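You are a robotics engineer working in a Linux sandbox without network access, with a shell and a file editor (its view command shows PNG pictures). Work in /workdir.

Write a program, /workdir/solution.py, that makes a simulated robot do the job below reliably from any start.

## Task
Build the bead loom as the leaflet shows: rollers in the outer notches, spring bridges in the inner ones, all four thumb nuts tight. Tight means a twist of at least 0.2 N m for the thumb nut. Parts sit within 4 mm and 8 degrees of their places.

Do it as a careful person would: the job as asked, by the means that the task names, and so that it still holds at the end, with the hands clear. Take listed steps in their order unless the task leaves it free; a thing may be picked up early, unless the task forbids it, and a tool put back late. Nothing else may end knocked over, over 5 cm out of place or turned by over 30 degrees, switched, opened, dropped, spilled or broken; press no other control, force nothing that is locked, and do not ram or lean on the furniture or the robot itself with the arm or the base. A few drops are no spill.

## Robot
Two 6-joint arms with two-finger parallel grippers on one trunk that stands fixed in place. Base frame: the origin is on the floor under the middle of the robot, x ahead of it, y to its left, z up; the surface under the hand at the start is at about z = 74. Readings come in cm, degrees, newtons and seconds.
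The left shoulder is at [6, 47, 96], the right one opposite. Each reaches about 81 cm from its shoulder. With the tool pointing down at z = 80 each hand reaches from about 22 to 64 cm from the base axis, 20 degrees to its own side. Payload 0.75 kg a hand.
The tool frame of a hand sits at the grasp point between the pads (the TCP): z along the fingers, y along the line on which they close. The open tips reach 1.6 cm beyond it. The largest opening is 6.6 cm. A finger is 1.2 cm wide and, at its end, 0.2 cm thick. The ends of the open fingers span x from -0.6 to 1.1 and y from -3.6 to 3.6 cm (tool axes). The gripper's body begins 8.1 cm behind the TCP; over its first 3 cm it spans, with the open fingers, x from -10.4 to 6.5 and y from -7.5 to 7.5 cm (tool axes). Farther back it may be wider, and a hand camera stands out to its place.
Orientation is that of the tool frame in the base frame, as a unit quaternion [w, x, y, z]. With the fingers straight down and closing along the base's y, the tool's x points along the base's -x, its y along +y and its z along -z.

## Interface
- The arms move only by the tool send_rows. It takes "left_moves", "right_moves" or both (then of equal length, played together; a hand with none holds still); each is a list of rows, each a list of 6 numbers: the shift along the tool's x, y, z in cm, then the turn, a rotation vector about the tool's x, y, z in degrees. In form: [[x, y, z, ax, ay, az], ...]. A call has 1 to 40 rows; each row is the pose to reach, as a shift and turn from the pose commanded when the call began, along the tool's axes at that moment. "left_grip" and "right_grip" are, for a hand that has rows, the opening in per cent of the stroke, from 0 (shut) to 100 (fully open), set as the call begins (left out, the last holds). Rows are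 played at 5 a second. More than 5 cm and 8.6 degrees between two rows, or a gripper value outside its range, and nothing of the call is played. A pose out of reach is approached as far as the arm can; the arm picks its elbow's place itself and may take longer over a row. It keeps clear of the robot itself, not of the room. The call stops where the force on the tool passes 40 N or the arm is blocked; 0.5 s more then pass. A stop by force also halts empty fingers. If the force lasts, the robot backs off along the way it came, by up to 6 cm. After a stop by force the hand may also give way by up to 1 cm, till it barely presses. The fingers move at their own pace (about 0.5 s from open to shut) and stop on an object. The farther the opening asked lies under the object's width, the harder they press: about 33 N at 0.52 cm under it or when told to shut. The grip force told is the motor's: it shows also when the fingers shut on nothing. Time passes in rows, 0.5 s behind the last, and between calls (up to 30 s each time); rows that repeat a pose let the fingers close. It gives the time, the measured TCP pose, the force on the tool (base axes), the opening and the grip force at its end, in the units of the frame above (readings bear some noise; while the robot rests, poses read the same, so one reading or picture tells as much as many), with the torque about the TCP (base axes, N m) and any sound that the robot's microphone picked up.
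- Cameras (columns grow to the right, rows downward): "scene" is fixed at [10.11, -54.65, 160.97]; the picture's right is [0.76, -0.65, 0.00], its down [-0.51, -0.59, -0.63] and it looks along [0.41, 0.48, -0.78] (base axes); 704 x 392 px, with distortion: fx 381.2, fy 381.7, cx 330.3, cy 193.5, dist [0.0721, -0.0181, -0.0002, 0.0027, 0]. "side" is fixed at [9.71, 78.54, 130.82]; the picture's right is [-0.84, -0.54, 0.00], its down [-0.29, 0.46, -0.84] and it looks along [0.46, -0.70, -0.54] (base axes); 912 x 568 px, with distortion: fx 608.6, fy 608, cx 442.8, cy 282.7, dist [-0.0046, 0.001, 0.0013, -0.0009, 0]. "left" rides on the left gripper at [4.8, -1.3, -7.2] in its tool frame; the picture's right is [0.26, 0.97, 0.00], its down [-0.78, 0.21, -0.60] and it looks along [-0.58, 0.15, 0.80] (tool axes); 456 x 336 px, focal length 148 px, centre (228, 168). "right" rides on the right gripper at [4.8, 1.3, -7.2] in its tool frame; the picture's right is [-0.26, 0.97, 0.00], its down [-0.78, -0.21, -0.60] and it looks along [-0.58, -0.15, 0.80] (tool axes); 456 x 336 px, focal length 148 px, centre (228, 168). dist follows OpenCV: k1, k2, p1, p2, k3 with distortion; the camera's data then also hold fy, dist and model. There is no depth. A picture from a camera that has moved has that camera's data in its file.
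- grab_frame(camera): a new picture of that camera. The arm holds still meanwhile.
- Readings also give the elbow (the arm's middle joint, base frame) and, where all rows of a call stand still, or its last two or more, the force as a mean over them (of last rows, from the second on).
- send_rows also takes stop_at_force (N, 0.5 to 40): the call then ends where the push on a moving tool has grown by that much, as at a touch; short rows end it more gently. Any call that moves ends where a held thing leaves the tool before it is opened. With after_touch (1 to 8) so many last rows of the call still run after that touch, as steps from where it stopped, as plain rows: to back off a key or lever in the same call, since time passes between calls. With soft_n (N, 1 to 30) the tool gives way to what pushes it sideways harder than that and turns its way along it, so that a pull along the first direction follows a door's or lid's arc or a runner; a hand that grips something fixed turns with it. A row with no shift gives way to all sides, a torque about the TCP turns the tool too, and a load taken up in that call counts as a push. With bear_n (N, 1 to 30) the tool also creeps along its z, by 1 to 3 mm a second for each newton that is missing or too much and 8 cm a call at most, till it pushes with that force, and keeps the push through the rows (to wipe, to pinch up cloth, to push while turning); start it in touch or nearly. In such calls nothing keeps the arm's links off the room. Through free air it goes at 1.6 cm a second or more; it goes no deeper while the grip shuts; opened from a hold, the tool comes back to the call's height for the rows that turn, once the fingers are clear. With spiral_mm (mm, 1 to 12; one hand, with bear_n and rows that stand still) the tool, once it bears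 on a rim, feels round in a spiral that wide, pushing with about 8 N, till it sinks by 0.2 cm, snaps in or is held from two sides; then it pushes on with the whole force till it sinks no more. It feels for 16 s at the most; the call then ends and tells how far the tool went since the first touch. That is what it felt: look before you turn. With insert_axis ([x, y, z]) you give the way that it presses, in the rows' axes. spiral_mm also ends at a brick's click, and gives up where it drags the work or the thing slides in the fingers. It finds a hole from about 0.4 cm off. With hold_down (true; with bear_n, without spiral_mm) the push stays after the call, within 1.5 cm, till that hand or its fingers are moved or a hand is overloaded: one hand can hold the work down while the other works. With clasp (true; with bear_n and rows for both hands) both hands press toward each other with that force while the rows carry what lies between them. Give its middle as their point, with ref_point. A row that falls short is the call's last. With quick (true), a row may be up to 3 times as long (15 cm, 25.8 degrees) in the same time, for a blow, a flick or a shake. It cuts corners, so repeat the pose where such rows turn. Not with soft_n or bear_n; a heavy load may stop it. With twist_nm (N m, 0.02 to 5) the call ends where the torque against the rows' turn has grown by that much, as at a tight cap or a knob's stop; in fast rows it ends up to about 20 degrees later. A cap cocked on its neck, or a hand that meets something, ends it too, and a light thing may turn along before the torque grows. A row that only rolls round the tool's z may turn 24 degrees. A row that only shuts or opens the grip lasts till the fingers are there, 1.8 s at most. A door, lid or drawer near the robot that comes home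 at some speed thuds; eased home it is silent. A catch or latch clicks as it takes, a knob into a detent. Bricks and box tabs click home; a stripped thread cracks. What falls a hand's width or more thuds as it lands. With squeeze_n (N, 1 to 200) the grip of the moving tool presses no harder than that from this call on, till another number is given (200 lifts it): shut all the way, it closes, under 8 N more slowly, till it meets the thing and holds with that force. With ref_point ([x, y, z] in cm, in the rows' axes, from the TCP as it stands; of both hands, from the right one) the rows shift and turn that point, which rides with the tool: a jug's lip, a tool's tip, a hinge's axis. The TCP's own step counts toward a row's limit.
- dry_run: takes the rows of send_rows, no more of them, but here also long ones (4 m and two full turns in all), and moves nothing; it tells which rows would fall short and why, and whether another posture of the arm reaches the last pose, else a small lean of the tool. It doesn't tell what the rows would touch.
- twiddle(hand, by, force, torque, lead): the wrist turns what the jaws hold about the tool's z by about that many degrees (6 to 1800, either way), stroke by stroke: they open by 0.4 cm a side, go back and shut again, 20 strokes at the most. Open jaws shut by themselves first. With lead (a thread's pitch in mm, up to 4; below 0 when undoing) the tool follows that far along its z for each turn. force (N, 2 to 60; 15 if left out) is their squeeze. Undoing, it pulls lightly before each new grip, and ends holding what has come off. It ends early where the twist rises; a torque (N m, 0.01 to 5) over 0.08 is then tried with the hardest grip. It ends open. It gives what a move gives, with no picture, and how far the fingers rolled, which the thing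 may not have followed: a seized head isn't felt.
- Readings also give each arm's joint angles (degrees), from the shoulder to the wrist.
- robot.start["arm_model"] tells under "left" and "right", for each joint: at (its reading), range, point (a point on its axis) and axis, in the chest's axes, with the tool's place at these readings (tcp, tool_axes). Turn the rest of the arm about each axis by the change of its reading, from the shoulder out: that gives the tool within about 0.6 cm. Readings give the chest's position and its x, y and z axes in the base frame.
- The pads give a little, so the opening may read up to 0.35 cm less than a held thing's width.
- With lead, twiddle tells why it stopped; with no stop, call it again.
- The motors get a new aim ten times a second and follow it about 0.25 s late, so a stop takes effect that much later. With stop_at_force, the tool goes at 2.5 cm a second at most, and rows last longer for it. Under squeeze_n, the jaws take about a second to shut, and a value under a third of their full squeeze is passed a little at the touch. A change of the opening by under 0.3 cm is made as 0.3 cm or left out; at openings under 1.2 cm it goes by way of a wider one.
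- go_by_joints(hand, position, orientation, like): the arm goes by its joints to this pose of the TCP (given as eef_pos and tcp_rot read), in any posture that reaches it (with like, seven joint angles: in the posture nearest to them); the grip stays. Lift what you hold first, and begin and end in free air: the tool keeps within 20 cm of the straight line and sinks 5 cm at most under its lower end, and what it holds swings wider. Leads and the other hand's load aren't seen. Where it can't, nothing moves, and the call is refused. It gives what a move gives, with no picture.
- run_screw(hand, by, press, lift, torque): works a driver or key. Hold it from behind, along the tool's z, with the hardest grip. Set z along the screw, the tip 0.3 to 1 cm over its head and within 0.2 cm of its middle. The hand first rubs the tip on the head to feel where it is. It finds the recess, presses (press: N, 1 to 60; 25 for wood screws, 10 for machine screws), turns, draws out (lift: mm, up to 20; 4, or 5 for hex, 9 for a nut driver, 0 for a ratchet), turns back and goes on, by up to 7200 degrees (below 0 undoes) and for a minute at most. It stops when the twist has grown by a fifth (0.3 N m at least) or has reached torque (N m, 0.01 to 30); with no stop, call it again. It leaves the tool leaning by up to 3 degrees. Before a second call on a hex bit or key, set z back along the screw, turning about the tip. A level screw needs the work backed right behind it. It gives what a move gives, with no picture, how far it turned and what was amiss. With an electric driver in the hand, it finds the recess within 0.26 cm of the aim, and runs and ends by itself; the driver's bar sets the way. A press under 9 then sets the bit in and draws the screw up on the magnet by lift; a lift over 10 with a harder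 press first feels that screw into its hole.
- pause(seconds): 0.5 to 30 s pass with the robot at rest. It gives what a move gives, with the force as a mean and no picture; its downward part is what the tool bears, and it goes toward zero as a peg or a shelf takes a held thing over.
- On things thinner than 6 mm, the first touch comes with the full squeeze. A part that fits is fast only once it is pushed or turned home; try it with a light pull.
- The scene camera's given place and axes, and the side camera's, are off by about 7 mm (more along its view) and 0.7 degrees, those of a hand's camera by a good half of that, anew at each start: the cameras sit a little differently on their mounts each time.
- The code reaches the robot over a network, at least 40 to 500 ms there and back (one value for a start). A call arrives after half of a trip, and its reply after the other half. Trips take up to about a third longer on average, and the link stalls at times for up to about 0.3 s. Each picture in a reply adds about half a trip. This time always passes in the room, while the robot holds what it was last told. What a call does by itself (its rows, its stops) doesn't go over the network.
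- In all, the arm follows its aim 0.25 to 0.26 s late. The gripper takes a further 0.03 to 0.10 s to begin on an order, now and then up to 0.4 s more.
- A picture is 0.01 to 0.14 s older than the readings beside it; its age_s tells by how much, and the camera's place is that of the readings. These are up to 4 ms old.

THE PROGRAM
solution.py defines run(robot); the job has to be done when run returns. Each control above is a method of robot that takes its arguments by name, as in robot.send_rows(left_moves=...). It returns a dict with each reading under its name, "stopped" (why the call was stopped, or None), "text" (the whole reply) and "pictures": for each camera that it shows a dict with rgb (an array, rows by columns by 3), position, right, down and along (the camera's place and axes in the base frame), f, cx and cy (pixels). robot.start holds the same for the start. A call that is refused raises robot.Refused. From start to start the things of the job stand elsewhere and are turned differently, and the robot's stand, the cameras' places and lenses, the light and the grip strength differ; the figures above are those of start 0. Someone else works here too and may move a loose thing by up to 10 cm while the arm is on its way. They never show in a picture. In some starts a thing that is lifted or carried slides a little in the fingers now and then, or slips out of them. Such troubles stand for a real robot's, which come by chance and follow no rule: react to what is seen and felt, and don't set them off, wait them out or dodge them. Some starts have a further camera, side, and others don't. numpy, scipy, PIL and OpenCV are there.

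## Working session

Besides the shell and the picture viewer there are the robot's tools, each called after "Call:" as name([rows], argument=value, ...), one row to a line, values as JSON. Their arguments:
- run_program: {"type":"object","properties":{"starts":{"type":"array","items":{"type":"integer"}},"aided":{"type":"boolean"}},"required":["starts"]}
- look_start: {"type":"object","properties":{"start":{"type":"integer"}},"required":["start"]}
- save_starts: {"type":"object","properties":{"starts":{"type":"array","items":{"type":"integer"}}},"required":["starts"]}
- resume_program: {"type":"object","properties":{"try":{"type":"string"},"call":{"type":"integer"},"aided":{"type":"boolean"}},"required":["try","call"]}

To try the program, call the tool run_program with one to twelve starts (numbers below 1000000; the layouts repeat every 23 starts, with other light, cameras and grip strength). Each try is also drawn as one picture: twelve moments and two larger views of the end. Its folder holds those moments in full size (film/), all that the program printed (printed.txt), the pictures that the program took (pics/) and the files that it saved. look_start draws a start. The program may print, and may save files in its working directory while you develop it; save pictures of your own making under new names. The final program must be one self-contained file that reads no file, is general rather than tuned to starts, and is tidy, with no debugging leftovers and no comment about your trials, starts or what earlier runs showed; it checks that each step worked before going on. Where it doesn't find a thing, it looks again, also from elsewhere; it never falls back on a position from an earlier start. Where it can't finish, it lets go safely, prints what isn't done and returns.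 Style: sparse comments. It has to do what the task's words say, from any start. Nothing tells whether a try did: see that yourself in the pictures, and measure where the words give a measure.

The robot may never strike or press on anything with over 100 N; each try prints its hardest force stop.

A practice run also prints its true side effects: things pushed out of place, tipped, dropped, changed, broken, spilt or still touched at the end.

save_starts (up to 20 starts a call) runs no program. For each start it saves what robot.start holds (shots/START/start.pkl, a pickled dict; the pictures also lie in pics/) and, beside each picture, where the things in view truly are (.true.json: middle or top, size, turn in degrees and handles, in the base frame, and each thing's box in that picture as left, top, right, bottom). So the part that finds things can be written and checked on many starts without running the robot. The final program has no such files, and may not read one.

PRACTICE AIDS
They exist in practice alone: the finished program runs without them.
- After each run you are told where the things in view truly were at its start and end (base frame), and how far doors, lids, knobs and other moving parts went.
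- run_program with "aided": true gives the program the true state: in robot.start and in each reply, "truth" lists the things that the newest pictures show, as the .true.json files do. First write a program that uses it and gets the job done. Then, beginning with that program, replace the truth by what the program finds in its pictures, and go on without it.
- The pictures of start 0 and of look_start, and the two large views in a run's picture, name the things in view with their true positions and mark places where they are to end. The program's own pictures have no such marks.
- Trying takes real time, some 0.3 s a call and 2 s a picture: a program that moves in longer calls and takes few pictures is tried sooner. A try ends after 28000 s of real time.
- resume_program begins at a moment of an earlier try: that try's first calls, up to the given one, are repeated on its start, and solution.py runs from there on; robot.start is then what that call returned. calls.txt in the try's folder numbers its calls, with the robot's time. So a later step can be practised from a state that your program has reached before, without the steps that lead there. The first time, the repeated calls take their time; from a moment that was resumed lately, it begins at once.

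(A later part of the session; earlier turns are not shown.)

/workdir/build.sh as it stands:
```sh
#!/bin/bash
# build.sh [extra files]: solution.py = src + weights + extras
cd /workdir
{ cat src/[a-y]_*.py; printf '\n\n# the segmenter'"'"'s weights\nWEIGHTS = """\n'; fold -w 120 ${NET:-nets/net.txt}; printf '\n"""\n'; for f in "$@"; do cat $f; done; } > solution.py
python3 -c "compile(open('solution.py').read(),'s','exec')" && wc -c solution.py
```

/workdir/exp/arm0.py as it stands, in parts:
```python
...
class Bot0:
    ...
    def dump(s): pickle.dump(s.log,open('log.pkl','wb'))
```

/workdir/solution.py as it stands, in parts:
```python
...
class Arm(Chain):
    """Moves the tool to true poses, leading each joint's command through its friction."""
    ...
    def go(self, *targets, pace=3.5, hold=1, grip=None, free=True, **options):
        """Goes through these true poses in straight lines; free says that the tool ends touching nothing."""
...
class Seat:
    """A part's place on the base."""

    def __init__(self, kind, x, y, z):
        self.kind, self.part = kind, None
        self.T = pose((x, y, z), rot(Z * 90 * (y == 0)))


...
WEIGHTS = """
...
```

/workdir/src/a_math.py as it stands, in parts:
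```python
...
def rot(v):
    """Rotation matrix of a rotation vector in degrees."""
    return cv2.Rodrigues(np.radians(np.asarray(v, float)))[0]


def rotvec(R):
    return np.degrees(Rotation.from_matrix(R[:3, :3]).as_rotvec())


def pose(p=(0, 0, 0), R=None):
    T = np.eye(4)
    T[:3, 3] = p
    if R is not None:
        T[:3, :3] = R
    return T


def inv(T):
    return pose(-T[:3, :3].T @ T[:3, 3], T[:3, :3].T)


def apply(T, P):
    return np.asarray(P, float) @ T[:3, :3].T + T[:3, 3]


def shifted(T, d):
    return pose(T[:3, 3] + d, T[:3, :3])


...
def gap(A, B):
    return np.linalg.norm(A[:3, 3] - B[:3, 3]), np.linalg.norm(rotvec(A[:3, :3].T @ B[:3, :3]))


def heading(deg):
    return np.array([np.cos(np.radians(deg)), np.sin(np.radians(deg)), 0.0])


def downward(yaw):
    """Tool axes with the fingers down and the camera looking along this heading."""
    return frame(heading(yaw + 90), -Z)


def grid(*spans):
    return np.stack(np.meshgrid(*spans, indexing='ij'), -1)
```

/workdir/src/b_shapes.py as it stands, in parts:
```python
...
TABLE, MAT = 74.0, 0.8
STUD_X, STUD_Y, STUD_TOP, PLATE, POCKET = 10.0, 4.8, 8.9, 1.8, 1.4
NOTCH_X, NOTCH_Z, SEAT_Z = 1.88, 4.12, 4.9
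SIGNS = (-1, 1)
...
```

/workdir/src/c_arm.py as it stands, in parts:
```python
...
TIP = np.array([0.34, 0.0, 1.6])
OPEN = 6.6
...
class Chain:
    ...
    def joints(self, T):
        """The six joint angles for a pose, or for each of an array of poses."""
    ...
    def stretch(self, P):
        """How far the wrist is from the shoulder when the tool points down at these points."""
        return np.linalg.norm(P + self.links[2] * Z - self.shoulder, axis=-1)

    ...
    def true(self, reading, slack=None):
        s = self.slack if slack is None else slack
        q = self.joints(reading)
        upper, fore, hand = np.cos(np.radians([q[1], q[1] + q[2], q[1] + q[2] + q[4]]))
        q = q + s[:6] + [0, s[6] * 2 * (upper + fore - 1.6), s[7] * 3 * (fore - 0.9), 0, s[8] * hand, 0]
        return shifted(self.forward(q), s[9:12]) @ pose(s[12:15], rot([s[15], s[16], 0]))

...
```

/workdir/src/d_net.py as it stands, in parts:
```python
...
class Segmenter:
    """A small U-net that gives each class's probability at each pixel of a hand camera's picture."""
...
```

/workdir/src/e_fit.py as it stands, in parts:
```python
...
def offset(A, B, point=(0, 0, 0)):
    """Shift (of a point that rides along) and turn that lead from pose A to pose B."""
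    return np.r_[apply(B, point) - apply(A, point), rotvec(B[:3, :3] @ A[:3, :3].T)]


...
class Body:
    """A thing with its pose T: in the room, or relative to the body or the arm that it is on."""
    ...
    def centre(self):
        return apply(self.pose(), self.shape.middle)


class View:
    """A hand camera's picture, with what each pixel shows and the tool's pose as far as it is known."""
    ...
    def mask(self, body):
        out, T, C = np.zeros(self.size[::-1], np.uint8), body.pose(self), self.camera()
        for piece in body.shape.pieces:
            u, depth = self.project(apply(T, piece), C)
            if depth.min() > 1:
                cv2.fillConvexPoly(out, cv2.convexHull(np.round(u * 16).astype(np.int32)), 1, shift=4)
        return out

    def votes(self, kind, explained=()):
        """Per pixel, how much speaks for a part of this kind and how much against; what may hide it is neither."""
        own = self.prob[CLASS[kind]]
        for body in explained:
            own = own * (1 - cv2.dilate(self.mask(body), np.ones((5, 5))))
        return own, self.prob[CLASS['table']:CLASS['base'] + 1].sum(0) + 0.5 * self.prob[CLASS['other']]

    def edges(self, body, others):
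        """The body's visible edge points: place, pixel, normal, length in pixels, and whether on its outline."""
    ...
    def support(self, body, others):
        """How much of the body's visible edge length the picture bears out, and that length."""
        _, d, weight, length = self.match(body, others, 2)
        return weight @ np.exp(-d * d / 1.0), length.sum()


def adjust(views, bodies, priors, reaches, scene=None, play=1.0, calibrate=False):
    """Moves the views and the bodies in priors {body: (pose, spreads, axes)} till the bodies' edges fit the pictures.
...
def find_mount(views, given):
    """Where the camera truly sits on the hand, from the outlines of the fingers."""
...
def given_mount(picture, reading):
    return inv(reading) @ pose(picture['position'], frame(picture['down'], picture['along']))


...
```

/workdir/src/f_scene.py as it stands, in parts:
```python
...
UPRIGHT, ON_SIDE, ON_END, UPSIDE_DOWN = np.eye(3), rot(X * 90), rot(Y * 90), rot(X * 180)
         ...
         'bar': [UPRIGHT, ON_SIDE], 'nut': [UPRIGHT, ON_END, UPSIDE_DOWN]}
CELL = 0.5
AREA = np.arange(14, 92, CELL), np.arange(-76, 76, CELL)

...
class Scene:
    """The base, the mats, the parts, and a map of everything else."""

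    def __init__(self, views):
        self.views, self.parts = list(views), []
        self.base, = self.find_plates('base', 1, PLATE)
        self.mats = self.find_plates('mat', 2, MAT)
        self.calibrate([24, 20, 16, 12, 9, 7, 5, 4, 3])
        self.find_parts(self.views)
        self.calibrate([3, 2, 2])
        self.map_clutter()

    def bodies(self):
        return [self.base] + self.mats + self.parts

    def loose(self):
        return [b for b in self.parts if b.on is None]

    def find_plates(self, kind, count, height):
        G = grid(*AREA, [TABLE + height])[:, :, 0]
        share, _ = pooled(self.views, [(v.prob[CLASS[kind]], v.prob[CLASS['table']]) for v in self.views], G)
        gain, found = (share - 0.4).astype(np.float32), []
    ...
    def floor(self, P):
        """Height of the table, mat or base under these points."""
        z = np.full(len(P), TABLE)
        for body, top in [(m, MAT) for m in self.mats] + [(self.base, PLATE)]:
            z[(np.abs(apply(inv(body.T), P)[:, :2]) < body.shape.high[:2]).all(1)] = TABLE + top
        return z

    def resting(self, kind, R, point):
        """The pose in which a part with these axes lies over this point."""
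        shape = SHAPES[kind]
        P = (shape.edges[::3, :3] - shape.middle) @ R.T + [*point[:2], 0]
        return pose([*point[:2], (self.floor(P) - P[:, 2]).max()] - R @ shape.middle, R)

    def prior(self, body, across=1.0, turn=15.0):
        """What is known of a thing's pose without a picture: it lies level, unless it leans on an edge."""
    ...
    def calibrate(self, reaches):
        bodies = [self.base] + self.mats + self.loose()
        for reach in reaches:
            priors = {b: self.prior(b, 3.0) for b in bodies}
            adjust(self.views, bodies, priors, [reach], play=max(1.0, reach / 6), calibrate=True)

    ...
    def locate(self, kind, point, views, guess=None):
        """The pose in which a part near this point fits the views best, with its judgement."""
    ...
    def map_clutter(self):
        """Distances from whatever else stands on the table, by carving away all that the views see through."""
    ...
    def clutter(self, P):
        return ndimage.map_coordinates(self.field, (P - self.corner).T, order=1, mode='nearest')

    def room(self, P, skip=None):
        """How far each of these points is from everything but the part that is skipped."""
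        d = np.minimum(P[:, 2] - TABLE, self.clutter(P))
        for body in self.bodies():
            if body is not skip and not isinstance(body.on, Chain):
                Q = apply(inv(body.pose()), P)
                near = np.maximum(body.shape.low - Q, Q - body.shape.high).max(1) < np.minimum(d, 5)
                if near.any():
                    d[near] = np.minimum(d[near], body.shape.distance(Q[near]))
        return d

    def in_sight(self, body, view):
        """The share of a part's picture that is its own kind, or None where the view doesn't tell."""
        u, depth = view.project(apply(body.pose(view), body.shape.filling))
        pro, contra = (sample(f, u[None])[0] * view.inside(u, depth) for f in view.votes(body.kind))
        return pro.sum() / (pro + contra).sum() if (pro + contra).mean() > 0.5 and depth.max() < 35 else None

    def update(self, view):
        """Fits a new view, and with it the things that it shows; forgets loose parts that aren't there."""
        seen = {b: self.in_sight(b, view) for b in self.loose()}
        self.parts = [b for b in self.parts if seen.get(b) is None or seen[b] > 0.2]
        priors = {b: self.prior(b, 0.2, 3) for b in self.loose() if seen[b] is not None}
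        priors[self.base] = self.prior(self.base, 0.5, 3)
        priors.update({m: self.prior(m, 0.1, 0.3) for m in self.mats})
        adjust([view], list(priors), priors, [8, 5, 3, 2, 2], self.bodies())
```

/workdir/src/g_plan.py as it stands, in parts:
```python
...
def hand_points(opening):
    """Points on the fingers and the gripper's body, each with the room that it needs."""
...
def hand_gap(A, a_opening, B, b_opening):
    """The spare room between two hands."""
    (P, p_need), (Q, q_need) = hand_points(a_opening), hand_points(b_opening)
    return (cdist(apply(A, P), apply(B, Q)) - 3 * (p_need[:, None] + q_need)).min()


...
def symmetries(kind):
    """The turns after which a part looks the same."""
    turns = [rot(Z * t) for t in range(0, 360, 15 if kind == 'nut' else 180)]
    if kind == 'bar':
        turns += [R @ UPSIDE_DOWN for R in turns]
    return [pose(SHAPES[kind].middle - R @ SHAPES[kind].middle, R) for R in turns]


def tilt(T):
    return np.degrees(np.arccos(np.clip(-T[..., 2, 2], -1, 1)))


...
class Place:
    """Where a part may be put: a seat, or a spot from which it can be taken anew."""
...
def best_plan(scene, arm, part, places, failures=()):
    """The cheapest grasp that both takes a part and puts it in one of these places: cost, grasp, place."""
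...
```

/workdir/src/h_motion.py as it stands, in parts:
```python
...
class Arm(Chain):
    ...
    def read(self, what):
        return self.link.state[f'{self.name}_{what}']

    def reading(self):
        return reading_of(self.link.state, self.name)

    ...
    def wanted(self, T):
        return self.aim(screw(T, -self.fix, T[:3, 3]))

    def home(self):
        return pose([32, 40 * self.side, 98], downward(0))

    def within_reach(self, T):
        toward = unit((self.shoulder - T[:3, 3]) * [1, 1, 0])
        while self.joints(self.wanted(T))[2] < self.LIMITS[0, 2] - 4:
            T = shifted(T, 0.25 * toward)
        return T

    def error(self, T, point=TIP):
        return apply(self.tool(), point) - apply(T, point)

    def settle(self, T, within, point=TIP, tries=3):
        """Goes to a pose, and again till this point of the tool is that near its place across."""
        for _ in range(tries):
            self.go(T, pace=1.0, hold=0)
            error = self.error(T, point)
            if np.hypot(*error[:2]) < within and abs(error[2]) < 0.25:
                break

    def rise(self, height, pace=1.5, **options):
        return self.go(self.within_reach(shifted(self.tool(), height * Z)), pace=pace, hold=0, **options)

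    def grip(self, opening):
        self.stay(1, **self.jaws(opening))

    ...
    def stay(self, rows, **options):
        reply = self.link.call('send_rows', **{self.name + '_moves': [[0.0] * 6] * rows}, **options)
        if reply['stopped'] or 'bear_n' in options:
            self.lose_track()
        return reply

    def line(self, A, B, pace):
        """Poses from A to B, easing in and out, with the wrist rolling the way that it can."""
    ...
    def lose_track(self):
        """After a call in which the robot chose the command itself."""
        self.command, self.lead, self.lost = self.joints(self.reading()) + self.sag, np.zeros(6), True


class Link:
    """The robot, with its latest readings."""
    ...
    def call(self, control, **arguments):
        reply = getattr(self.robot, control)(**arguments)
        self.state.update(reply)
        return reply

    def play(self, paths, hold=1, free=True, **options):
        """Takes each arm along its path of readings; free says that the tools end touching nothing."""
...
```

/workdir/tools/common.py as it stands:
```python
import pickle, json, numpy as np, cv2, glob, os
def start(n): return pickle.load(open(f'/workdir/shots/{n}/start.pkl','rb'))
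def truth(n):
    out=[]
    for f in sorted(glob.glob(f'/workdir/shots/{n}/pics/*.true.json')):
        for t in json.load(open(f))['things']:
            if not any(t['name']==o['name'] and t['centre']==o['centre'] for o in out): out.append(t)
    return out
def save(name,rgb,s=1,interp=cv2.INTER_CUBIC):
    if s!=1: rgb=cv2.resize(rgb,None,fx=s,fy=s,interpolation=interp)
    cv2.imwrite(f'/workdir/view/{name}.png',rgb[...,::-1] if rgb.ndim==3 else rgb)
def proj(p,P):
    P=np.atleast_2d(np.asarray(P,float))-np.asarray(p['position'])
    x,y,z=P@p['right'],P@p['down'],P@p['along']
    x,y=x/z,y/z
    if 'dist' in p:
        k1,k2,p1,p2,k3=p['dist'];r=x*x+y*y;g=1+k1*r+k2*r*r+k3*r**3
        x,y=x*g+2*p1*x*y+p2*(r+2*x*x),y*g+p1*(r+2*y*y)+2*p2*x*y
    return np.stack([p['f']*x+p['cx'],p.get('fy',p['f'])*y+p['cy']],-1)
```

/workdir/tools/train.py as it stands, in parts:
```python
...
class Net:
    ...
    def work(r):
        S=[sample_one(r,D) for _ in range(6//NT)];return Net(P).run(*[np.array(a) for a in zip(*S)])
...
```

```bash
cd /workdir && python3 - <<'E'
def sub(f,a,b):
    s=open(f).read();assert s.count(a)==1,(f,a,s.count(a));open(f,'w').write(s.replace(a,b))
f='src/f_scene.py'
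sub(f,'''    def __init__(self, views):
        self.views, self.parts = list(views), []
        self.base, = self.find_plates('base', 1, PLATE)
        self.mats''','''    def __init__(self, views, before=None):
        self.views, self.parts = list(views), []
        self.base, = self.find_plates('base', 1, PLATE)
        if before:
            same_way = self.base.T[:3, 0] @ before.base.T[:3, 0] > 0
            before.base.T = self.base.T @ pose(R=rot(Z * (0 if same_way else 180)))
            self.base, self.parts = before.base, [b for b in before.parts if b.on]
        self.mats''')
sub(f,'''    def loose(self):
        return [b for b in self.parts if b.on is None]
''','''    def loose(self):
        return [b for b in self.parts if b.on is None]

    def seated(self):
        return [b for b in self.parts if b.on is self.base]
''')
sub(f,'''        bodies = [self.base] + self.mats + self.loose()
        for reach in reaches:
            priors = {b: self.prior(b, 3.0) for b in bodies}
            adjust(self.views, bodies, priors, [reach], play''','''        for reach in reaches:
            priors = {b: self.prior(b, 3.0) for b in [self.base] + self.mats + self.loose()}
            adjust(self.views, list(priors) + self.seated(), priors, [reach], play''')
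s=open(f).read();s=s[:s.index('    def update(self, view):')]+'''    def update(self, view):
        """Fits a new view, and with it the things that it shows. Tells whether the base is where it is believed."""
        seen = {b: self.in_sight(b, view) for b in self.loose()}
        self.parts = [b for b in self.parts if seen.get(b) is None or seen[b] > 0.2]
        tool, poses = view.tool, {b: b.T for b in self.bodies()}
        for search in (False, True):
            if search:
                adjust([view], [self.base], {self.base: self.prior(self.base, 3)}, [24, 18, 13, 10], self.bodies(), play=0)
            priors = {b: self.prior(b, 0.2, 3) for b in self.loose() if seen[b] is not None}
            priors[self.base] = self.prior(self.base, 0.5, 3)
            priors.update({m: self.prior(m, 0.1, 0.3) for m in self.mats})
            adjust([view], list(priors) + self.seated(), priors, [8, 5, 3, 2, 2], self.bodies())
            found, length = view.support(self.base, self.bodies())
            if found > 0.4 * length - 15:
                return True
            view.tool = tool
            for body, T in poses.items():
                body.T = T
        return False

    def free_spots(self, radius, skip):
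        """Level spots on the table, the mats or the base's middle with this much room around them."""
        G = grid(np.arange(self.front + 6, 62, 1.5), np.arange(-46, 46, 1.5), [0.0]).reshape(-1, 3)
        G[:, 2] = self.floor(G)
        ring = np.array([heading(a) * r for a in range(0, 360, 30) for r in (0.5, 1)])
        P = (G[:, None] + radius * ring).reshape(-1, 3)
        level = (self.floor(P) == P[:, 2]).reshape(len(G), -1).all(1)
        for mat in self.mats:
            level &= np.abs(np.abs(apply(inv(mat.T), G)[:, 1]) - 7.5).clip(2) ** 2 \\
                + (apply(inv(mat.T), G)[:, 0] + 4.2) ** 2 > (radius + 4) ** 2
        G = G[level]
        P = (G[:, None] + (radius + 1.2) * ring + 1.2 * Z).reshape(-1, 3)
        return G[(self.room(P, skip).reshape(len(G), -1) > 1.0).all(1) & (self.room(G + 1.2 * Z, skip) > 1.0)]
'''
open(f,'w').write(s)
E
cat > src/i_job.py <<'E'


# ---------------------------------------------------------------- looking, reaching, taking

class Trouble(Exception):
    """A step did not work."""


# x, y (on the arm's own side), z, heading (outward) and forward tilt of the views that survey the table
SURVEY = [(30, 40, 97, 0, 0), (34, 24, 92, 65, 0), (46, 42, 93, 75, 0), (53, 42, 94, 0, 20), (44, 36, 92, -10, 8),
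          (50, 28, 93, -90, 0), (44, 15, 92, -90, 10), (36, 8, 92, -25, 10), (33, 20, 90, -10, 0)]
SAFE = TABLE + STUD_TOP + 1.8


class Worker:
    """The two arms with what they know of the table."""

    def __init__(self, robot):
        self.link, self.segment = Link(robot), Segmenter(WEIGHTS)
        self.arms = [Arm(self.link, name) for name in ('left', 'right')]
        self.scene, self.failures = None, []

    def other(self, arm):
        return self.arms[arm is self.arms[0]]

    def picture(self, arm):
        picture = self.link.call('grab_frame', camera=arm.name)['pictures'][arm.name]
        if arm.mount is None:
            arm.mount = given_mount(picture, arm.reading())
        return View(picture, arm, arm.reading(), arm.read('opening'), self.segment(picture['rgb']))

    def survey(self):
        views = []
        for arm in self.arms:
            self.park(arm)
        for arm in self.arms:
            own, arm.fix = [], np.zeros(6)
            for x, y, z, yaw, lean in SURVEY:
                T = pose([x, arm.side * y, z], downward(arm.side * yaw) @ rot(Y * -lean))
                arm.go(shifted(T, 3 * Z * bool(self.scene and y < 30)))
                own.append(self.picture(arm))
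            arm.go(arm.home())
            if not self.scene:
                arm.mount = find_mount(own, arm.mount)
            views += own
        self.scene = Scene(views, self.scene)

    def look(self, arm):
        if arm.held:
            self.check_grip(arm)
        view = self.picture(arm)
        if not self.scene.update(view):
            raise Trouble('the base is not where it was')
        arm.fix = offset(arm.true(view.reading), view.tool)
        if arm.held:
            self.refit_held(arm.held, view)
        return view

    def refit_held(self, part, view):
        pro, contra = view.votes(part.kind)
        tries = [Body(part.kind, pose(TIP + [x, 0, z], rot(Y * pitch)) @ pose(-TIP) @ part.T, part.on)
                 for x in (0, -0.4, 0.4) for z in (0, -0.4, 0.4) for pitch in (0, -12, 12)]
        tries.sort(key=lambda b: (contra - pro)[view.mask(b) > 0].sum())
        results = []
        for body in [Body(part.kind, part.T, part.on)] + tries[:2]:
            adjust([view], [body], {body: (part.T, [0.4, 0.06, 0.4, 2, 8, 2], view.tool[:3, :3])},
                   [6, 4, 3, 2, 2], play=0)
            found, length = view.support(body, [])
            results.append((found - 0.4 * length, body.T))
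        part.T = max(results, key=lambda r: r[0])[1]

    def check_grip(self, arm):
        if arm.read('opening') < 0.35:
            part, arm.held = arm.held, None
            self.scene.parts.remove(part)
            raise Trouble(f'the {part.kind} has slipped out')

    def move(self, arm, *targets, **options):
        reply = arm.go(*targets, **options)
        if arm.held:
            self.check_grip(arm)
        if reply['stopped']:
            raise Trouble('the hand was stopped: ' + reply['stopped'])

    def travel(self, arm, T, grip=None):
        """Takes the hand to a pose: straight where the way is clear, else over the top of everything."""
        P, need = hand_points(max(grip or 0, arm.read('opening')))
        if arm.held:
            P = np.vstack([P, apply(arm.held.T, arm.held.shape.edges[::4, :3])])
            need = np.r_[need, np.full(len(P) - len(need), 0.3)]
        A = arm.tool()

        def raised(B):
            return arm.within_reach(shifted(B, Z * max(SAFE - apply(B, P)[:, 2].min(), 0)))

        def spare(stops):
            poses = [B for a, b in zip(stops, stops[1:]) for B in arm.line(a, b, 2)]
            return (self.scene.room(np.vstack([apply(B, P) for B in poses])).reshape(len(poses), -1) - need).min()

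        if spare([A, T]) > (0.6 if gap(A, T)[0] < 8 else 4):
            stops = [T]
        else:
            stops = [raised(A), raised(T)]
            back = raised(pose(0.5 * (A + T)[:3, 3] * [0, 1, 1] + [38, 0, 2], downward(-20 * arm.side)))
            if spare(stops) < min(0, spare([stops[0], back, stops[1]]) - 1):
                stops.insert(1, back)
            stops.append(T)
        stops = [b for a, b in zip([A] + stops, stops) if b is stops[-1] or max(gap(a, b)) > 0.3]
        if grip is not None and len(stops) > 1:
            self.move(arm, stops.pop(0), hold=0)
        if gap(A, T)[0] > 12:
            arm.fix = np.zeros(6)
        self.move(arm, *stops, grip=grip, pace=2.5 if arm.held else 3.5)

    def park(self, arm):
        if not self.scene:
            arm.go(arm.home(), grip=OPEN)
        elif gap(arm.tool(), arm.home())[0] > 3:
            self.travel(arm, arm.home(), None if arm.held else OPEN)

    def overlook(self, arm, T):
        """Looks at the place of a grasp from just over it."""
        P, need = hand_points(OPEN)
        spot = arm.within_reach(shifted(T, 3 * Z - 4 * T[:3, 2]))
        while (self.scene.room(apply(spot, P)) - need).min() < 0.6 and spot[2, 3] < SAFE + 4:
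            spot = arm.within_reach(shifted(spot, Z))
        self.travel(arm, spot, OPEN)
        return self.look(arm)

    def inspect(self, arm, part, T):
        view = self.overlook(arm, T)
        if part not in self.scene.parts:
            raise Trouble(f'the {part.kind} is no longer where it was')
        self.scene.parts.remove(part)
        body, (_, fill, edges) = self.scene.locate(part.kind, part.centre(), [view], part.T)
        if fill < 0.5 or edges < 0.3:
            raise Trouble(f'the {part.kind} does not look as it should')
        part.T = body.T
        self.scene.parts.append(part)

    def descend(self, arm, T, opening, height):
        """Lowers the open fingers to a grasp from this high over it."""
        self.travel(arm, arm.within_reach(shifted(T, (height + 1) * Z)), opening)
        arm.settle(shifted(T, height * Z), 0.15)
        self.move(arm, T, pace=0.8)
        if abs(arm.error(T)[2]) > 0.12 or np.linalg.norm(arm.error(T)) > 0.22:
            self.move(arm, T, free=abs(arm.error(T)[2]) < 0.3)
        if arm.error(T)[2] > 0.5:
            raise Trouble('the fingers do not get down')

    def close_on(self, arm, part, g):
        missed = inv(part.pose() @ g.T) @ arm.tool()
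        arm.grip(0)
        if not g.width - 0.5 < arm.read('opening') < g.width + 0.7:
            raise Trouble(f'the fingers did not close on the {part.kind}')
        part.T = inv(shifted(g.hold, g.hold[:3, :3] @ (missed[:3, 3] * [1, 0, 1])))
        part.on, arm.held, arm.grasp = arm, part, g

    def take(self, arm, part, g):
        T = part.T @ g.T
        self.failures.append(T)
        self.descend(arm, T, g.opening, min(part.centre()[2] + part.shape.middle[2] - apply(T, TIP)[2] + 0.7, 3))
        self.close_on(arm, part, g)
        arm.rise(3)
        self.check_grip(arm)
        self.failures.pop()

    def release(self, arm, play=0.8):
        part, arm.held = arm.held, None
        part.T, part.on = part.pose(), None
        arm.grip(arm.read('opening') + play)
        return part

    def set_down(self, arm, T):
        part = arm.held
        self.travel(arm, arm.within_reach(shifted(T @ inv(part.T), 2.5 * Z)))
        self.look(arm)
        A = T @ inv(part.T)
        self.move(arm, shifted(A, 0.5 * Z), pace=1)
        self.move(arm, shifted(A, -0.2 * Z), pace=0.3, free=False)
        self.release(arm, 1.0)
        part.T = self.scene.resting(part.kind, T[:3, :3], part.centre())
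        arm.rise(4)
E
cat > src/j_build.py <<'E'


# ---------------------------------------------------------------- the job

STUDS = np.array([(s * STUD_X, t * STUD_Y, 0) for s in SIGNS for t in SIGNS])
# how high over its seat a part first meets the stud or the notch
ENTRY = {'cheek': STUD_TOP - POCKET, 'roller': 1.5, 'bridge': SEAT_Z - NOTCH_Z, 'bar': STUD_TOP - POCKET - SEAT_Z,
         'nut': STUD_TOP - POCKET - SEAT_Z - 1.1}


class Seat:
    """A part's place on the base."""

    def __init__(self, kind, x, y, z):
        self.kind, self.part = kind, None
        self.T = pose((x, y, z), rot(Z * 90 * (y == 0)))


def all_seats():
    return ([Seat('cheek', x, y, POCKET) for x, y, _ in STUDS]
            + [Seat('roller', s * (STUD_X + NOTCH_X), 0, POCKET + NOTCH_Z + 0.39) for s in SIGNS]
            + [Seat('bridge', s * (STUD_X - NOTCH_X), 0, POCKET + NOTCH_Z) for s in SIGNS]
            + [Seat('bar', x, y, POCKET + SEAT_Z) for x, y, _ in STUDS]
            + [Seat('nut', x, y, POCKET + SEAT_Z + 1.1) for x, y, _ in STUDS])


def on_table(states, P):
    """Points of the base, for each of its states (x, y, yaw)."""
    x, y, yaw = (states[..., i, None] for i in range(3))
    flat = x + 1j * y + np.exp(1j * np.radians(yaw)) * (P[:, 0] + 1j * P[:, 1])
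    return np.stack([flat.real, flat.imag, TABLE + P[:, 2] + 0 * x], -1)


class Job(Worker):
    def __init__(self, robot):
        super().__init__(robot)
        self.seats = all_seats()

    # ---- bringing the base within reach

    def base_state(self):
        return np.r_[self.scene.base.T[:2, 3], rotvec(self.scene.base.T)[2]]

    def base_stretch(self, states):
        P = on_table(states, STUDS + 12 * Z)
        return np.min([arm.stretch(P) for arm in self.arms], 0).max(-1)

    def base_is_placed(self):
        now = self.base_state()
        return self.base_stretch(now) < 57.3 and abs(abs(now[2]) - 90) < 25

    def base_route(self):
        """States of the base that lead to where each arm reaches one end, brushing as little as can be."""
        scene, now = self.scene, self.base_state()
        G = grid(*AREA, TABLE + np.array([0.6, 1.6])).reshape(-1, 3)
        taken = (scene.room(G, scene.base) < 0.1).reshape(len(AREA[0]), -1, 2).any(2)
        field = CELL * (ndimage.distance_transform_edt(~taken) - ndimage.distance_transform_edt(taken))
        rim = scene.base.shape.edges[scene.base.shape.edges[:, 2] == 0][::3]

        def clash(states):
            cells = (on_table(states, rim)[..., :2] - G[0, :2]) / CELL
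            room = ndimage.map_coordinates(field, np.moveaxis(cells, -1, 0), order=1, mode='nearest').min(-1)
            return 2 * np.maximum(1.5 - room, 0) ** 2 + np.maximum(scene.front + 8 - states[..., 0], 0) ** 2

        def path(vias, goal, n):
            t = np.linspace(0, 1, n)[:, None]
            return (1 - t) ** 2 * now + 2 * t * (1 - t) * vias[..., None, :] + t ** 2 * goal

        routes = []
        for yaw in (-270, -90, 90, 270):
            if abs(yaw - now[2]) < 110:
                goals = grid(np.arange(26, 46.0), np.arange(-14, 15.0), yaw + np.arange(-10, 11, 5)).reshape(-1, 3)
                costs = (2 * clash(goals) + np.maximum(self.base_stretch(goals) - 54, 0) ** 2
                         + np.linalg.norm((goals - now) * [0.1, 0.1, 0.01], axis=1) + 0.05 * np.abs(goals[:, 2] - yaw))
                goal = goals[costs.argmin()]
                bends = grid(*[np.arange(-12, 13, 2)] * 2, np.linspace(-0.5, 0.5, 5) * (goal - now)[2]).reshape(-1, 3)
                vias = (now + goal) / 2 + bends
                clashes = clash(path(vias, goal, 16))
                costs = clashes.max(1) + clashes.mean(1) + np.linalg.norm(bends * [0.1, 0.1, 0.01], axis=1)
                n = int(np.linalg.norm((goal - now) * [1.5, 1.5, 0.4]) + np.abs(bends[costs.argmin(), :2]).sum()) + 4
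                routes.append((costs.min() + 0.03 * abs(yaw - now[2]), path(vias[costs.argmin()], goal, n)))
        return min(routes, key=lambda r: r[0])[1]

    def handles(self, arm, route):
        """Ways for an arm to hold a stud along a route: how far it gets, cost, which stud, the tool's poses."""
        base, start, out = self.scene.base, self.scene.base.T, []
        P, need = hand_points(3.2)
        for k, stud in enumerate(STUDS):
            tops = [b.T[2, 3] + (0.9 if b.kind == 'nut' else b.shape.high[2] + 0.4) for b in self.scene.seated()
                    if np.hypot(*(b.T[:3, 3] - stud)[:2]) < 1]
            points = on_table(route, (stud + max(tops + [3.8]) * Z)[None])[:, 0]
            radial = np.degrees(np.arctan2(*(points[len(route) // 2] - arm.shoulder)[1::-1]))
            for swing, lean in itertools.product((-30, 0, 30), (10, 25, 40, 50)):
                R = downward(radial + swing) @ rot(Y * -lean)
                poses = np.array([pose(p - R @ (TIP - 0.01 * lean * Z), R) for p in points])
                strain, reached = arm.strain(poses), 0
                for i in list(range(0, len(route) - 1, 4)) + [len(route) - 1]:
                    base.T = pose([*route[i, :2], TABLE], rot(Z * route[i, 2]))
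                    if np.isinf(strain[i]) or (self.scene.room(apply(poses[i], P)) - need).min() < 0.1:
                        break
                    reached = i
                base.T = start
                if reached:
                    out.append((reached, strain[:reached + 1].max() + 0.1 * abs(lean - 25) + 0.05 * abs(swing), k, poses))
        return out

    def move_base(self):
        """Slides the base with a stud in each hand, or in one where only one arm reaches it."""
        route = self.base_route()
        choices = [self.handles(arm, route) for arm in self.arms]
        best = (np.inf, {})
        for pair in itertools.product(*choices):
            (a_end, a_cost, a_stud, A), (b_end, b_cost, b_stud, B) = pair
            cost = a_cost + b_cost - 0.5 * np.linalg.norm(STUDS[a_stud] - STUDS[b_stud])
            ends = range(min(a_end, b_end), 0, -4) if a_stud != b_stud else ()
            if ends and cost - 100 * ends[0] / len(route) < best[0]:
                clear = [hand_gap(A[i], 3.2, B[i], 3.2) > 1 for i in range(0, ends[0] + 4, 4) if i < len(route)]
                end = ends[0] if all(clear) else 4 * (clear.index(False) - 1)
                if end > 0 and cost - 100 * end / len(route) < best[0]:
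                    best = (cost - 100 * end / len(route), dict(zip(self.arms, (A[:end + 1], B[:end + 1]))))
        if not best[1]:
            singles = [(cost - end, arm, poses[:min(end, 10) + 1]) for arm, options in zip(self.arms, choices)
                       for end, cost, _, poses in options]
            if not singles:
                raise Trouble('no hand gets at the base')
            best = (0, dict([min(singles, key=lambda o: o[0])[1:]]))
        holds, planned = best[1], self.scene.base.T
        for arm, poses in holds.items():
            self.travel(arm, arm.within_reach(shifted(poses[0], 7 * Z - 3 * poses[0][:3, 2])), OPEN)
            self.look(arm)
            shift = apply(self.scene.base.T @ inv(planned), apply(poses[0], TIP)) - apply(poses[0], TIP)
            self.move(arm, arm.within_reach(shifted(poses[0], shift + 6 * Z)), hold=0, grip=3.6)
            self.move(arm, shifted(poses[0], shift), pace=1.5)
            arm.grip(0)
            if arm.read('opening') < 0.25:
                raise Trouble('the fingers did not close on the stud')
        paths = {arm: [arm.reading()] + [arm.wanted(shifted(T, arm.error(poses[0]))) for T in poses[1:]]
                 for arm, poses in holds.items()}
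        self.link.play(paths, free=False)
        for arm in holds:
            arm.grip(arm.read('opening') + 1.6)
        for arm in list(holds)[::-1]:
            arm.rise(7)
            arm.go(arm.home(), grip=OPEN)
        self.survey()

    # ---- choosing what to do next

    def seat_places(self, kind):
        most = {'nut': 4, 'roller': 45, 'bridge': 45}.get(kind, 55)
        return [Place(self.scene.base.T @ seat.T @ S, 0, most, seat) for seat in self.seats
                if seat.kind == kind and not seat.part for S in symmetries(kind)]

    def spare_places(self, arm, part):
        """Spots where a part can be put so as to be taken better, by an arm that has a seat left for it."""
        kind, scene = part.kind, self.scene
        open_seats = [apply(scene.base.T, s.T[:3, 3]) for s in self.seats if s.kind == kind and not s.part]
        takers = {min(self.arms, key=lambda a: a.stretch(p)) for p in open_seats}
        spots = scene.free_spots(part.shape.high[0] + 0.3, part)
        if not len(spots):
            return []
        costs = (np.maximum(np.min([a.stretch(spots + 4 * Z) for a in takers], 0) - 52, 0) ** 2
                 + np.maximum(arm.stretch(spots + 4 * Z) - 55, 0) + np.maximum(scene.front + 12 - spots[:, 0], 0)
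                 + 0.05 * np.linalg.norm(spots - part.centre(), axis=1) + 2 * np.maximum(3 - scene.clutter(spots + 9 * Z) / 4, 0))
        places = []
        for _ in range(4):
            spot, cost = spots[costs.argmin()], costs.min()
            costs[np.linalg.norm(spots - spot, axis=1) < 7] += 1000
            for rank, rest in enumerate(STAGES[kind]):
                for yaw in range(0, 360, 30):
                    T = scene.resting(kind, rot(Z * yaw) @ rest, spot)
                    places += [Place(T @ S, 50 + 45 * rank + cost, 55) for S in symmetries(kind)[::3 if kind == 'nut' else 1]]
        return places

    def plan(self, arm, part, enough=50):
        best = best_plan(self.scene, arm, part, self.seat_places(part.kind), self.failures)
        if best[0] > enough:
            best = min(best, best_plan(self.scene, arm, part, self.spare_places(arm, part), self.failures),
                       key=lambda o: o[0])
        return best

    def fit_part(self, kind):
        """Takes the handiest loose part of this kind to a seat, or a step nearer to one."""
        parts = [b for b in self.scene.loose() if b.kind == kind]
        if not parts:
            raise Trouble(f'no loose {kind} is in sight')
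        for enough in (np.inf, 50):
            (cost, g, place), arm, part = min(((self.plan(a, b, enough), a, b) for a in self.arms for b in parts),
                                              key=lambda o: o[0][0])
            if cost <= 50:
                break
        if not g:
            raise Trouble(f'there is no way to take a {kind}')
        self.park(self.other(arm))
        self.inspect(arm, part, part.T @ g.T)
        _, g, place = self.plan(arm, part)
        if not g:
            raise Trouble(f'there is no way to take the {kind}')
        self.take(arm, part, g)
        self.look(arm)
        self.deliver(arm)

    def deliver(self, arm):
        _, _, place = self.plan(arm, arm.held, 70)
        if not place:
            raise Trouble(f'there is nowhere to put the {arm.held.kind}')
        if place.seat:
            self.insert(arm, place.seat, inv(self.scene.base.T) @ place.T)
        else:
            self.set_down(arm, place.T)
E
python3 - <<'E'
def sub(f,a,b):
    s=open(f).read();assert s.count(a)==1,(f,a,s.count(a));open(f,'w').write(s.replace(a,b))
sub('/workdir/src/f_scene.py',"CELL = 0.5\n","""# the rests in which a part may be set down on its way to a seat, the most useful first
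STAGES = {'cheek': [UPRIGHT, ON_END, ON_SIDE], 'roller': [UPRIGHT], 'bridge': [UPRIGHT], 'bar': [UPRIGHT],
          'nut': [UPRIGHT, ON_END]}
CELL = 0.5
""")
sub('/workdir/src/f_scene.py',"if body is not skip and not isinstance(body.on, Chain):","if skip not in (body, body.on or body) and not isinstance(body.on, Chain):")
E
cat > exp/e2.py <<'E'


def insert(self, arm, seat, local):
    part, kind = arm.held, seat.kind
    entry = ENTRY[kind]
    def at(height, shift=0 * Z, turn=0):
        return self.scene.base.T @ pose(shift + height * Z) @ local @ pose(R=rot(Z * turn)) @ inv(part.T)
    def pr(tag): say('   ',tag,(inv(self.scene.base.T)[:3,:3]@arm.error(at(0),part.T[:3,3])),'F',arm.read('wrist_force'),'M',arm.read('wrist_torque'))
    self.travel(arm, arm.within_reach(at(entry + 1.6)))
    arm.settle(at(entry + 1.0), 0.15)
    self.look(arm)
    foot = part.T[:3, 3]
    height = lambda: arm.error(at(0), foot)[2]
    arm.settle(at(entry + 0.35), 0.07, foot, 4);pr('above')
    self.move(arm, at(max(entry - 0.6,-.2)), pace=0.3, free=False);pr('first')
    ax=(arm.tool()[:3,:3].T@-Z).tolist()
    if kind in('cheek','bar') or kind=='nut':
        if height() > entry - 0.33:
            arm.stay(2,bear_n=6,spiral_mm=4,insert_axis=ax);pr('spiral');self.look(arm);pr('seen')
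    if kind=='nut':
        self.look(arm)
        for i in range(7):
            r=self.link.call('twiddle',hand=arm.name,by=[720,1800][i>0],force=15,torque=.3,lead=.8);arm.lose_track();pr('twiddle');v=self.picture(arm);keep(self,v)
            if 'tight' in r['text'] or 'twist' in r['text']: break
    else:
        if height() > entry - 0.33 and kind in('cheek','bar'):
            arm.rise(1.5);raise Trouble('not in')
        if kind=='cheek': self.move(arm,at(1.0),pace=1.2,free=False)
        self.move(arm, at(-0.25), pace=0.4, free=False);pr('down')
        if height()>.2 and kind!='roller':
            self.move(arm,*[at(-.1,heading(a)*r,t) for a,r,t in((0,0,4),(0,0,-4),(90,.15,3),(90,.15,-3),(270,.15,3),(270,.15,-3),(0,.2,2),(180,.2,-2),(0,0,0))],free=False);pr('wiggled')
        self.look(arm);pr('seen')
    self.release(arm, 0.8);part.on,part.T,seat.part=self.scene.base,local,part
    arm.rise(3);self.travel(arm,shifted(arm.tool(),3*Z),OPEN);v=self.look(arm)
    b=Body(kind,part.pose());adjust([v],[b],{b:(b.T,[.15,.15,.3,3,3,6],np.eye(3))},[5,3,2,2],[o for o in self.scene.bodies() if o is not part],play=0)
    say('SEATED',kind,offset(part.pose(),b.T,part.shape.middle),np.round(v.support(b,[o for o in self.scene.bodies() if o is not part])),'truth',true_seat(self,part))
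Job.insert=insert
def run(robot):
    J=Job(robot);J.survey()
    for i in range(3):
        if J.base_is_placed(): break
        r=J.base_route();say('route',r[0],r[len(r)//2],r[-1],len(r));J.move_base()
    troubles=0
    while troubles<6:
        todo=[s for s in J.seats if not s.part]
        if not todo: break
        try: J.fit_part(todo[0].kind)
        except Trouble as t:
            say('TROUBLE',t);troubles+=1
            for arm in J.arms:
                if arm.held:
                    c,g,p=best_plan(J.scene,arm,arm.held,J.spare_places(arm,arm.held));J.set_down(arm,p.T)
            J.survey()
    for arm in J.arms: J.park(arm)
E
cat > exp/dev.py <<'E'


# ======== development logging
import pickle, time, traceback
np.set_printoptions(precision=2,suppress=True,linewidth=250)
LOG=[];DEV={'n':0,'truth':[]};OUT=open('dev.txt','w')
NAMES={'loom base':'base','loom cheek':'cheek','warp roller':'roller','spring bridge':'bridge','clamp bar':'bar','thumb nut':'nut'}
def say(*a): print('[%d %.0fs]'%(DEV['n'],DEV['job'].link.state['clock']),*a,file=OUT,flush=True)
def snap(job,view):
    if job.scene is None: return None
    return [(b.kind,b.pose(view).copy(),'held' if isinstance(b.on,Chain) else 'seat' if b.on else '') for b in job.scene.bodies()]
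def true_seat(job,part):
    T=DEV['truth'];b=[t for t in T if t['name']=='loom base'];c=[t for t in T if NAMES.get(t['name'])==part.kind]
    if not b or not c: return None
    B=pose([*b[0]['centre'][:2],TABLE],rot(Z*b[0]['yaw']));B=B@pose(R=rot(Z*(180*(B[:3,0]@job.scene.base.T[:3,0]<0))));want=apply(inv(job.scene.base.T),part.centre())
    t=min(c,key=lambda t:np.linalg.norm(apply(inv(B),t['centre'])-want));return apply(inv(B),t['centre'])-want,(t['yaw']-b[0]['yaw']+45)%90-45,t['tilt']
def _wrap(cls,name):
    def deco(f):
        old=getattr(cls,name);setattr(cls,name,lambda s,*a,**k:f(old,s,*a,**k))
    return deco
@_wrap(Link,'call')
def _(old,s,control,**k):
    r=old(s,control,**k);DEV['n']+=1;DEV['last']=r
    if control=='grab_frame': DEV['truth']=r.get('truth') or []
    extra=' / '.join(l for l in r['text'].split('\n') if not l.startswith(('left','right','chest','clock')))
    if control!='grab_frame' and (r['stopped'] or control!='send_rows' or 'bear_n' in k or 'sound' in extra): say('  >',control,{a:b for a,b in k.items() if 'moves' not in a and 'axis' not in a},'|',extra)
    return r
@_wrap(Worker,'__init__')
def _(old,s,robot): DEV['job']=s;old(s,robot)
@_wrap(Worker,'picture')
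def _(old,s,arm):
    v=old(s,arm);r=DEV['last'];p=dict(r['pictures'][arm.name]);p['rgb']=cv2.imencode('.png',p['rgb'])[1].tobytes()
    v.entry=dict(n=DEV['n'],cam=arm.name,pic=p,truth=r.get('truth'),state={k:x for k,x in s.link.state.items() if k not in('pictures','truth','text')});LOG.append(v.entry);return v
def keep(job,v): v.entry.update(tool=v.tool.copy(),mount=v.arm.mount,slack=v.arm.slack.copy(),bodies=snap(job,v))
@_wrap(Worker,'survey')
def _(old,s,*a):
    old(s,*a)
    for v in s.scene.views:
        if 'tool' not in v.entry: keep(s,v);v.entry['survey']=1
    say('survey',len(s.scene.parts),'base',s.base_state(),'stretch %.1f'%s.base_stretch(s.base_state()),'front',s.scene.front,[t['centre'][:2]+[t['yaw']] for t in DEV['truth'] if 'base' in t['name']],*[a.slack[:6].round(1) for a in s.arms])
@_wrap(Worker,'look')
def _(old,s,arm,*a,**k):
    v=old(s,arm,*a,**k);keep(s,v);DEV['view']=v;return v
@_wrap(Scene,'update')
def _(old,s,v):
    T=s.base.T;ok=old(s,v);f,l=v.support(s.base,s.bodies())
    if not ok or gap(T,s.base.T)[0]>.5 or f<.5*l-10: say('   base',ok,np.round(gap(T,s.base.T),2),'support',round(f),round(l))
    if not ok: keep(DEV['job'],v)
    return ok
@_wrap(Worker,'inspect')
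def _(old,s,arm,part,*a):
    T=part.T;DEV.pop('view',0)
    try: return old(s,arm,part,*a)
    finally:
        if 'view' in DEV: keep(s,DEV['view']);say('inspect',part.kind,part.centre(),'up',part.T[2,:3],'moved',np.round(gap(T,part.T),2),'fix',arm.fix)
@_wrap(Worker,'refit_held')
def _(old,s,part,view):
    T=part.T;old(s,part,view);say('  held',offset(T,part.T,part.shape.middle),'support',np.round(view.support(part,[]),0),'open',view.opening)
@_wrap(Worker,'take')
def _(old,s,arm,part,g):
    say('take',arm.name,part.kind,'tilt %.0f'%tilt(part.T@g.T),'cost',g.cost,'w',g.width,'q',arm.joints(part.T@g.T).round());old(s,arm,part,g)
@_wrap(Worker,'set_down')
def _(old,s,arm,T): say('set_down',T[:3,3],T[2,:3],'tilt %.0f'%tilt(T@inv(arm.held.T)));old(s,arm,T)
_run=run
def run(robot):
    try: _run(robot)
    except Exception: traceback.print_exc(file=OUT);print(traceback.format_exc()[-300:])
    finally: pickle.dump(LOG,open('log.pkl','wb'));OUT.close();print('seated',''.join(s.kind[0] if s.part else '-' for s in DEV['job'].seats),'cpu %.0f'%time.process_time())
E
./build.sh exp/e2.py exp/dev.py; df -h /workdir | tail -1; du -sh runs
```

```text
183270 solution.py
/dev/vda        252G  2.9G   79G   4% /
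683M	runs
```

```bash
cd /workdir && cat > tools/off.py <<'E'
"""offline job from a run's log"""
import os; os.environ.setdefault('OPENBLAS_NUM_THREADS','1')
from lib import *
for f in sorted(glob.glob('/workdir/src/[h-y]_*.py')): exec(compile(open(f).read(),f,'exec'))
WEIGHTS=open(os.environ.get('NET','/workdir/nets/net.txt')).read()
def load(d):
    log=pickle.load(open(d+'/log.pkl','rb'))
    for e in log:
        if isinstance(e['pic']['rgb'],bytes): e['pic']['rgb']=cv2.imdecode(np.frombuffer(e['pic']['rgb'],np.uint8),1)
    return log
class Fake:
    def __init__(s,st): s.start=st
def job_of(log,i=0):
    return Job(Fake(log[i]['state']))
def view_of(J,e,fitted=True):
    arm=J.arms[e['cam']=='right'];J.link.state=dict(e['state'])
    if 'mount' in e: arm.mount,arm.slack=e['mount'],e['slack']
    v=View(e['pic'],arm,arm.reading(),arm.read('opening'),J.segment(e['pic']['rgb']));v.e=e
    if fitted and 'tool' in e: v.tool=e['tool']
    return v
def bodies_of(e): return [Body(k,T) for k,T,_ in e['bodies']]
def scene_of(J,es):
    """the logged scene of these survey entries"""
    S=Scene.__new__(Scene);S.views=[view_of(J,e) for e in es];B=bodies_of(es[-1]);S.base,S.mats,S.parts=B[0],B[1:3],B[3:]
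    for b,(k,T,st) in zip(B,es[-1]['bodies']):
        if st=='seat':
            b.on,b.T=S.base,inv(S.base.T)@T;min([s for s in J.seats if s.kind==k],key=lambda s:gap(s.T,b.T)[0]).part=b
    S.map_clutter();J.scene=S;return S
E
cat > tools/t_plan.py <<'E'
from off import *
for d in sys.argv[1:]:
    log=load(d);J=job_of(log);S=scene_of(J,log[:18]);t=time.time()
    r=J.base_route();print(d,'placed',J.base_is_placed(),r[0],r[len(r)//2],r[-1],len(r),'%.1f'%J.base_stretch(r[-1]),'%.1fs'%(time.time()-t));t=time.time()
    H=[J.handles(a,r) for a in J.arms];print([(len(h),max([o[0] for o in h]+[0])) for h in H],'%.1fs'%(time.time()-t))
    S.base.T=pose([*r[-1,:2],74],rot(Z*r[-1,2]))
    for b in S.loose():
        t=time.time();(c,g,p),a=min(((J.plan(a,b),a) for a in J.arms),key=lambda o:o[0][0])
        print(' ',b.kind,b.centre().round(),b.T[2,:3].round(1),a.name,'%.0f'%c,g and (g.cost,round(tilt(b.T@g.T)),round(tilt(p.T@g.hold)),'seat' if p.seat else (p.T[:3,3].round(),p.T[2,:3].round())),'%.1fs'%(time.time()-t))
E
cd tools && python3 t_plan.py ../runs/011_start1
```

```text
../runs/011_start1 placed False [48.74  4.98 19.49] [40.69  7.5  55.57] [33.  6. 90.] 44 54.4 0.2s
[(25, 43), (18, 43)] 0.5s
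  cheek [57. 45. 78.] [-0. -0.  1.] left 3 (0.0, 1, 0, 'seat') 0.1s
  cheek [57. 33. 78.] [-0. -0.  1.] left 4 (0.0, 0, 0, 'seat') 0.1s
  cheek [ 57. -15.  78.] [-0. -0.  1.] right 13 (0.0, 10, 10, 'seat') 0.1s
  cheek [ 57. -26.  78.] [0. 0. 1.] right 4 (0.0, 1, 0, 'seat') 0.1s
  roller [43. 60. 75.] [-0. -0.  1.] left 4 (0.0, 1, 0, 'seat') 0.1s
  roller [ 48. -33.  75.] [0. 0. 1.] right 32 (18.0, 16, 10, 'seat') 0.2s
  bridge [ 45. -23.  76.] [0. 0. 1.] right 4 (0.0, 1, 0, 'seat') 0.1s
  bridge [45. 40. 76.] [-0.  0.  1.] left 3 (0.0, 1, 0, 'seat') 0.0s
  bar [ 52. -17.  75.] [ 0. -0.  1.] right 9 (0.0, 10, 10, 'seat') 0.1s
  bar [53. 35. 75.] [0.  0.1 1. ] left 18 (6.0, 10, 10, 'seat') 0.2s
  bar [45. 33. 75.] [-0. -0.  1.] left 7 (0.0, 0, 0, 'seat') 0.1s
  bar [ 46. -10.  75.] [ 0. -0.  1.] right 7 (0.0, 1, 0, 'seat') 0.6s
  nut [ 36. -22.  75.] [ 0.1 -0.1  1. ] right 6 (0.0, 6, 0, 'seat') 0.5s
  nut [29. 26. 75.] [0. 0. 1.] left 2 (0.0, 0, 0, 'seat') 0.3s
  nut [38. 33. 75.] [ 0.1 -0.   1. ] left 4 (0.0, 4, 0, 'seat') 0.3s
  nut [ 39. -28.  75.] [ 0. -0.  1.] right 3 (0.0, 1, 0, 'seat') 0.2s
```

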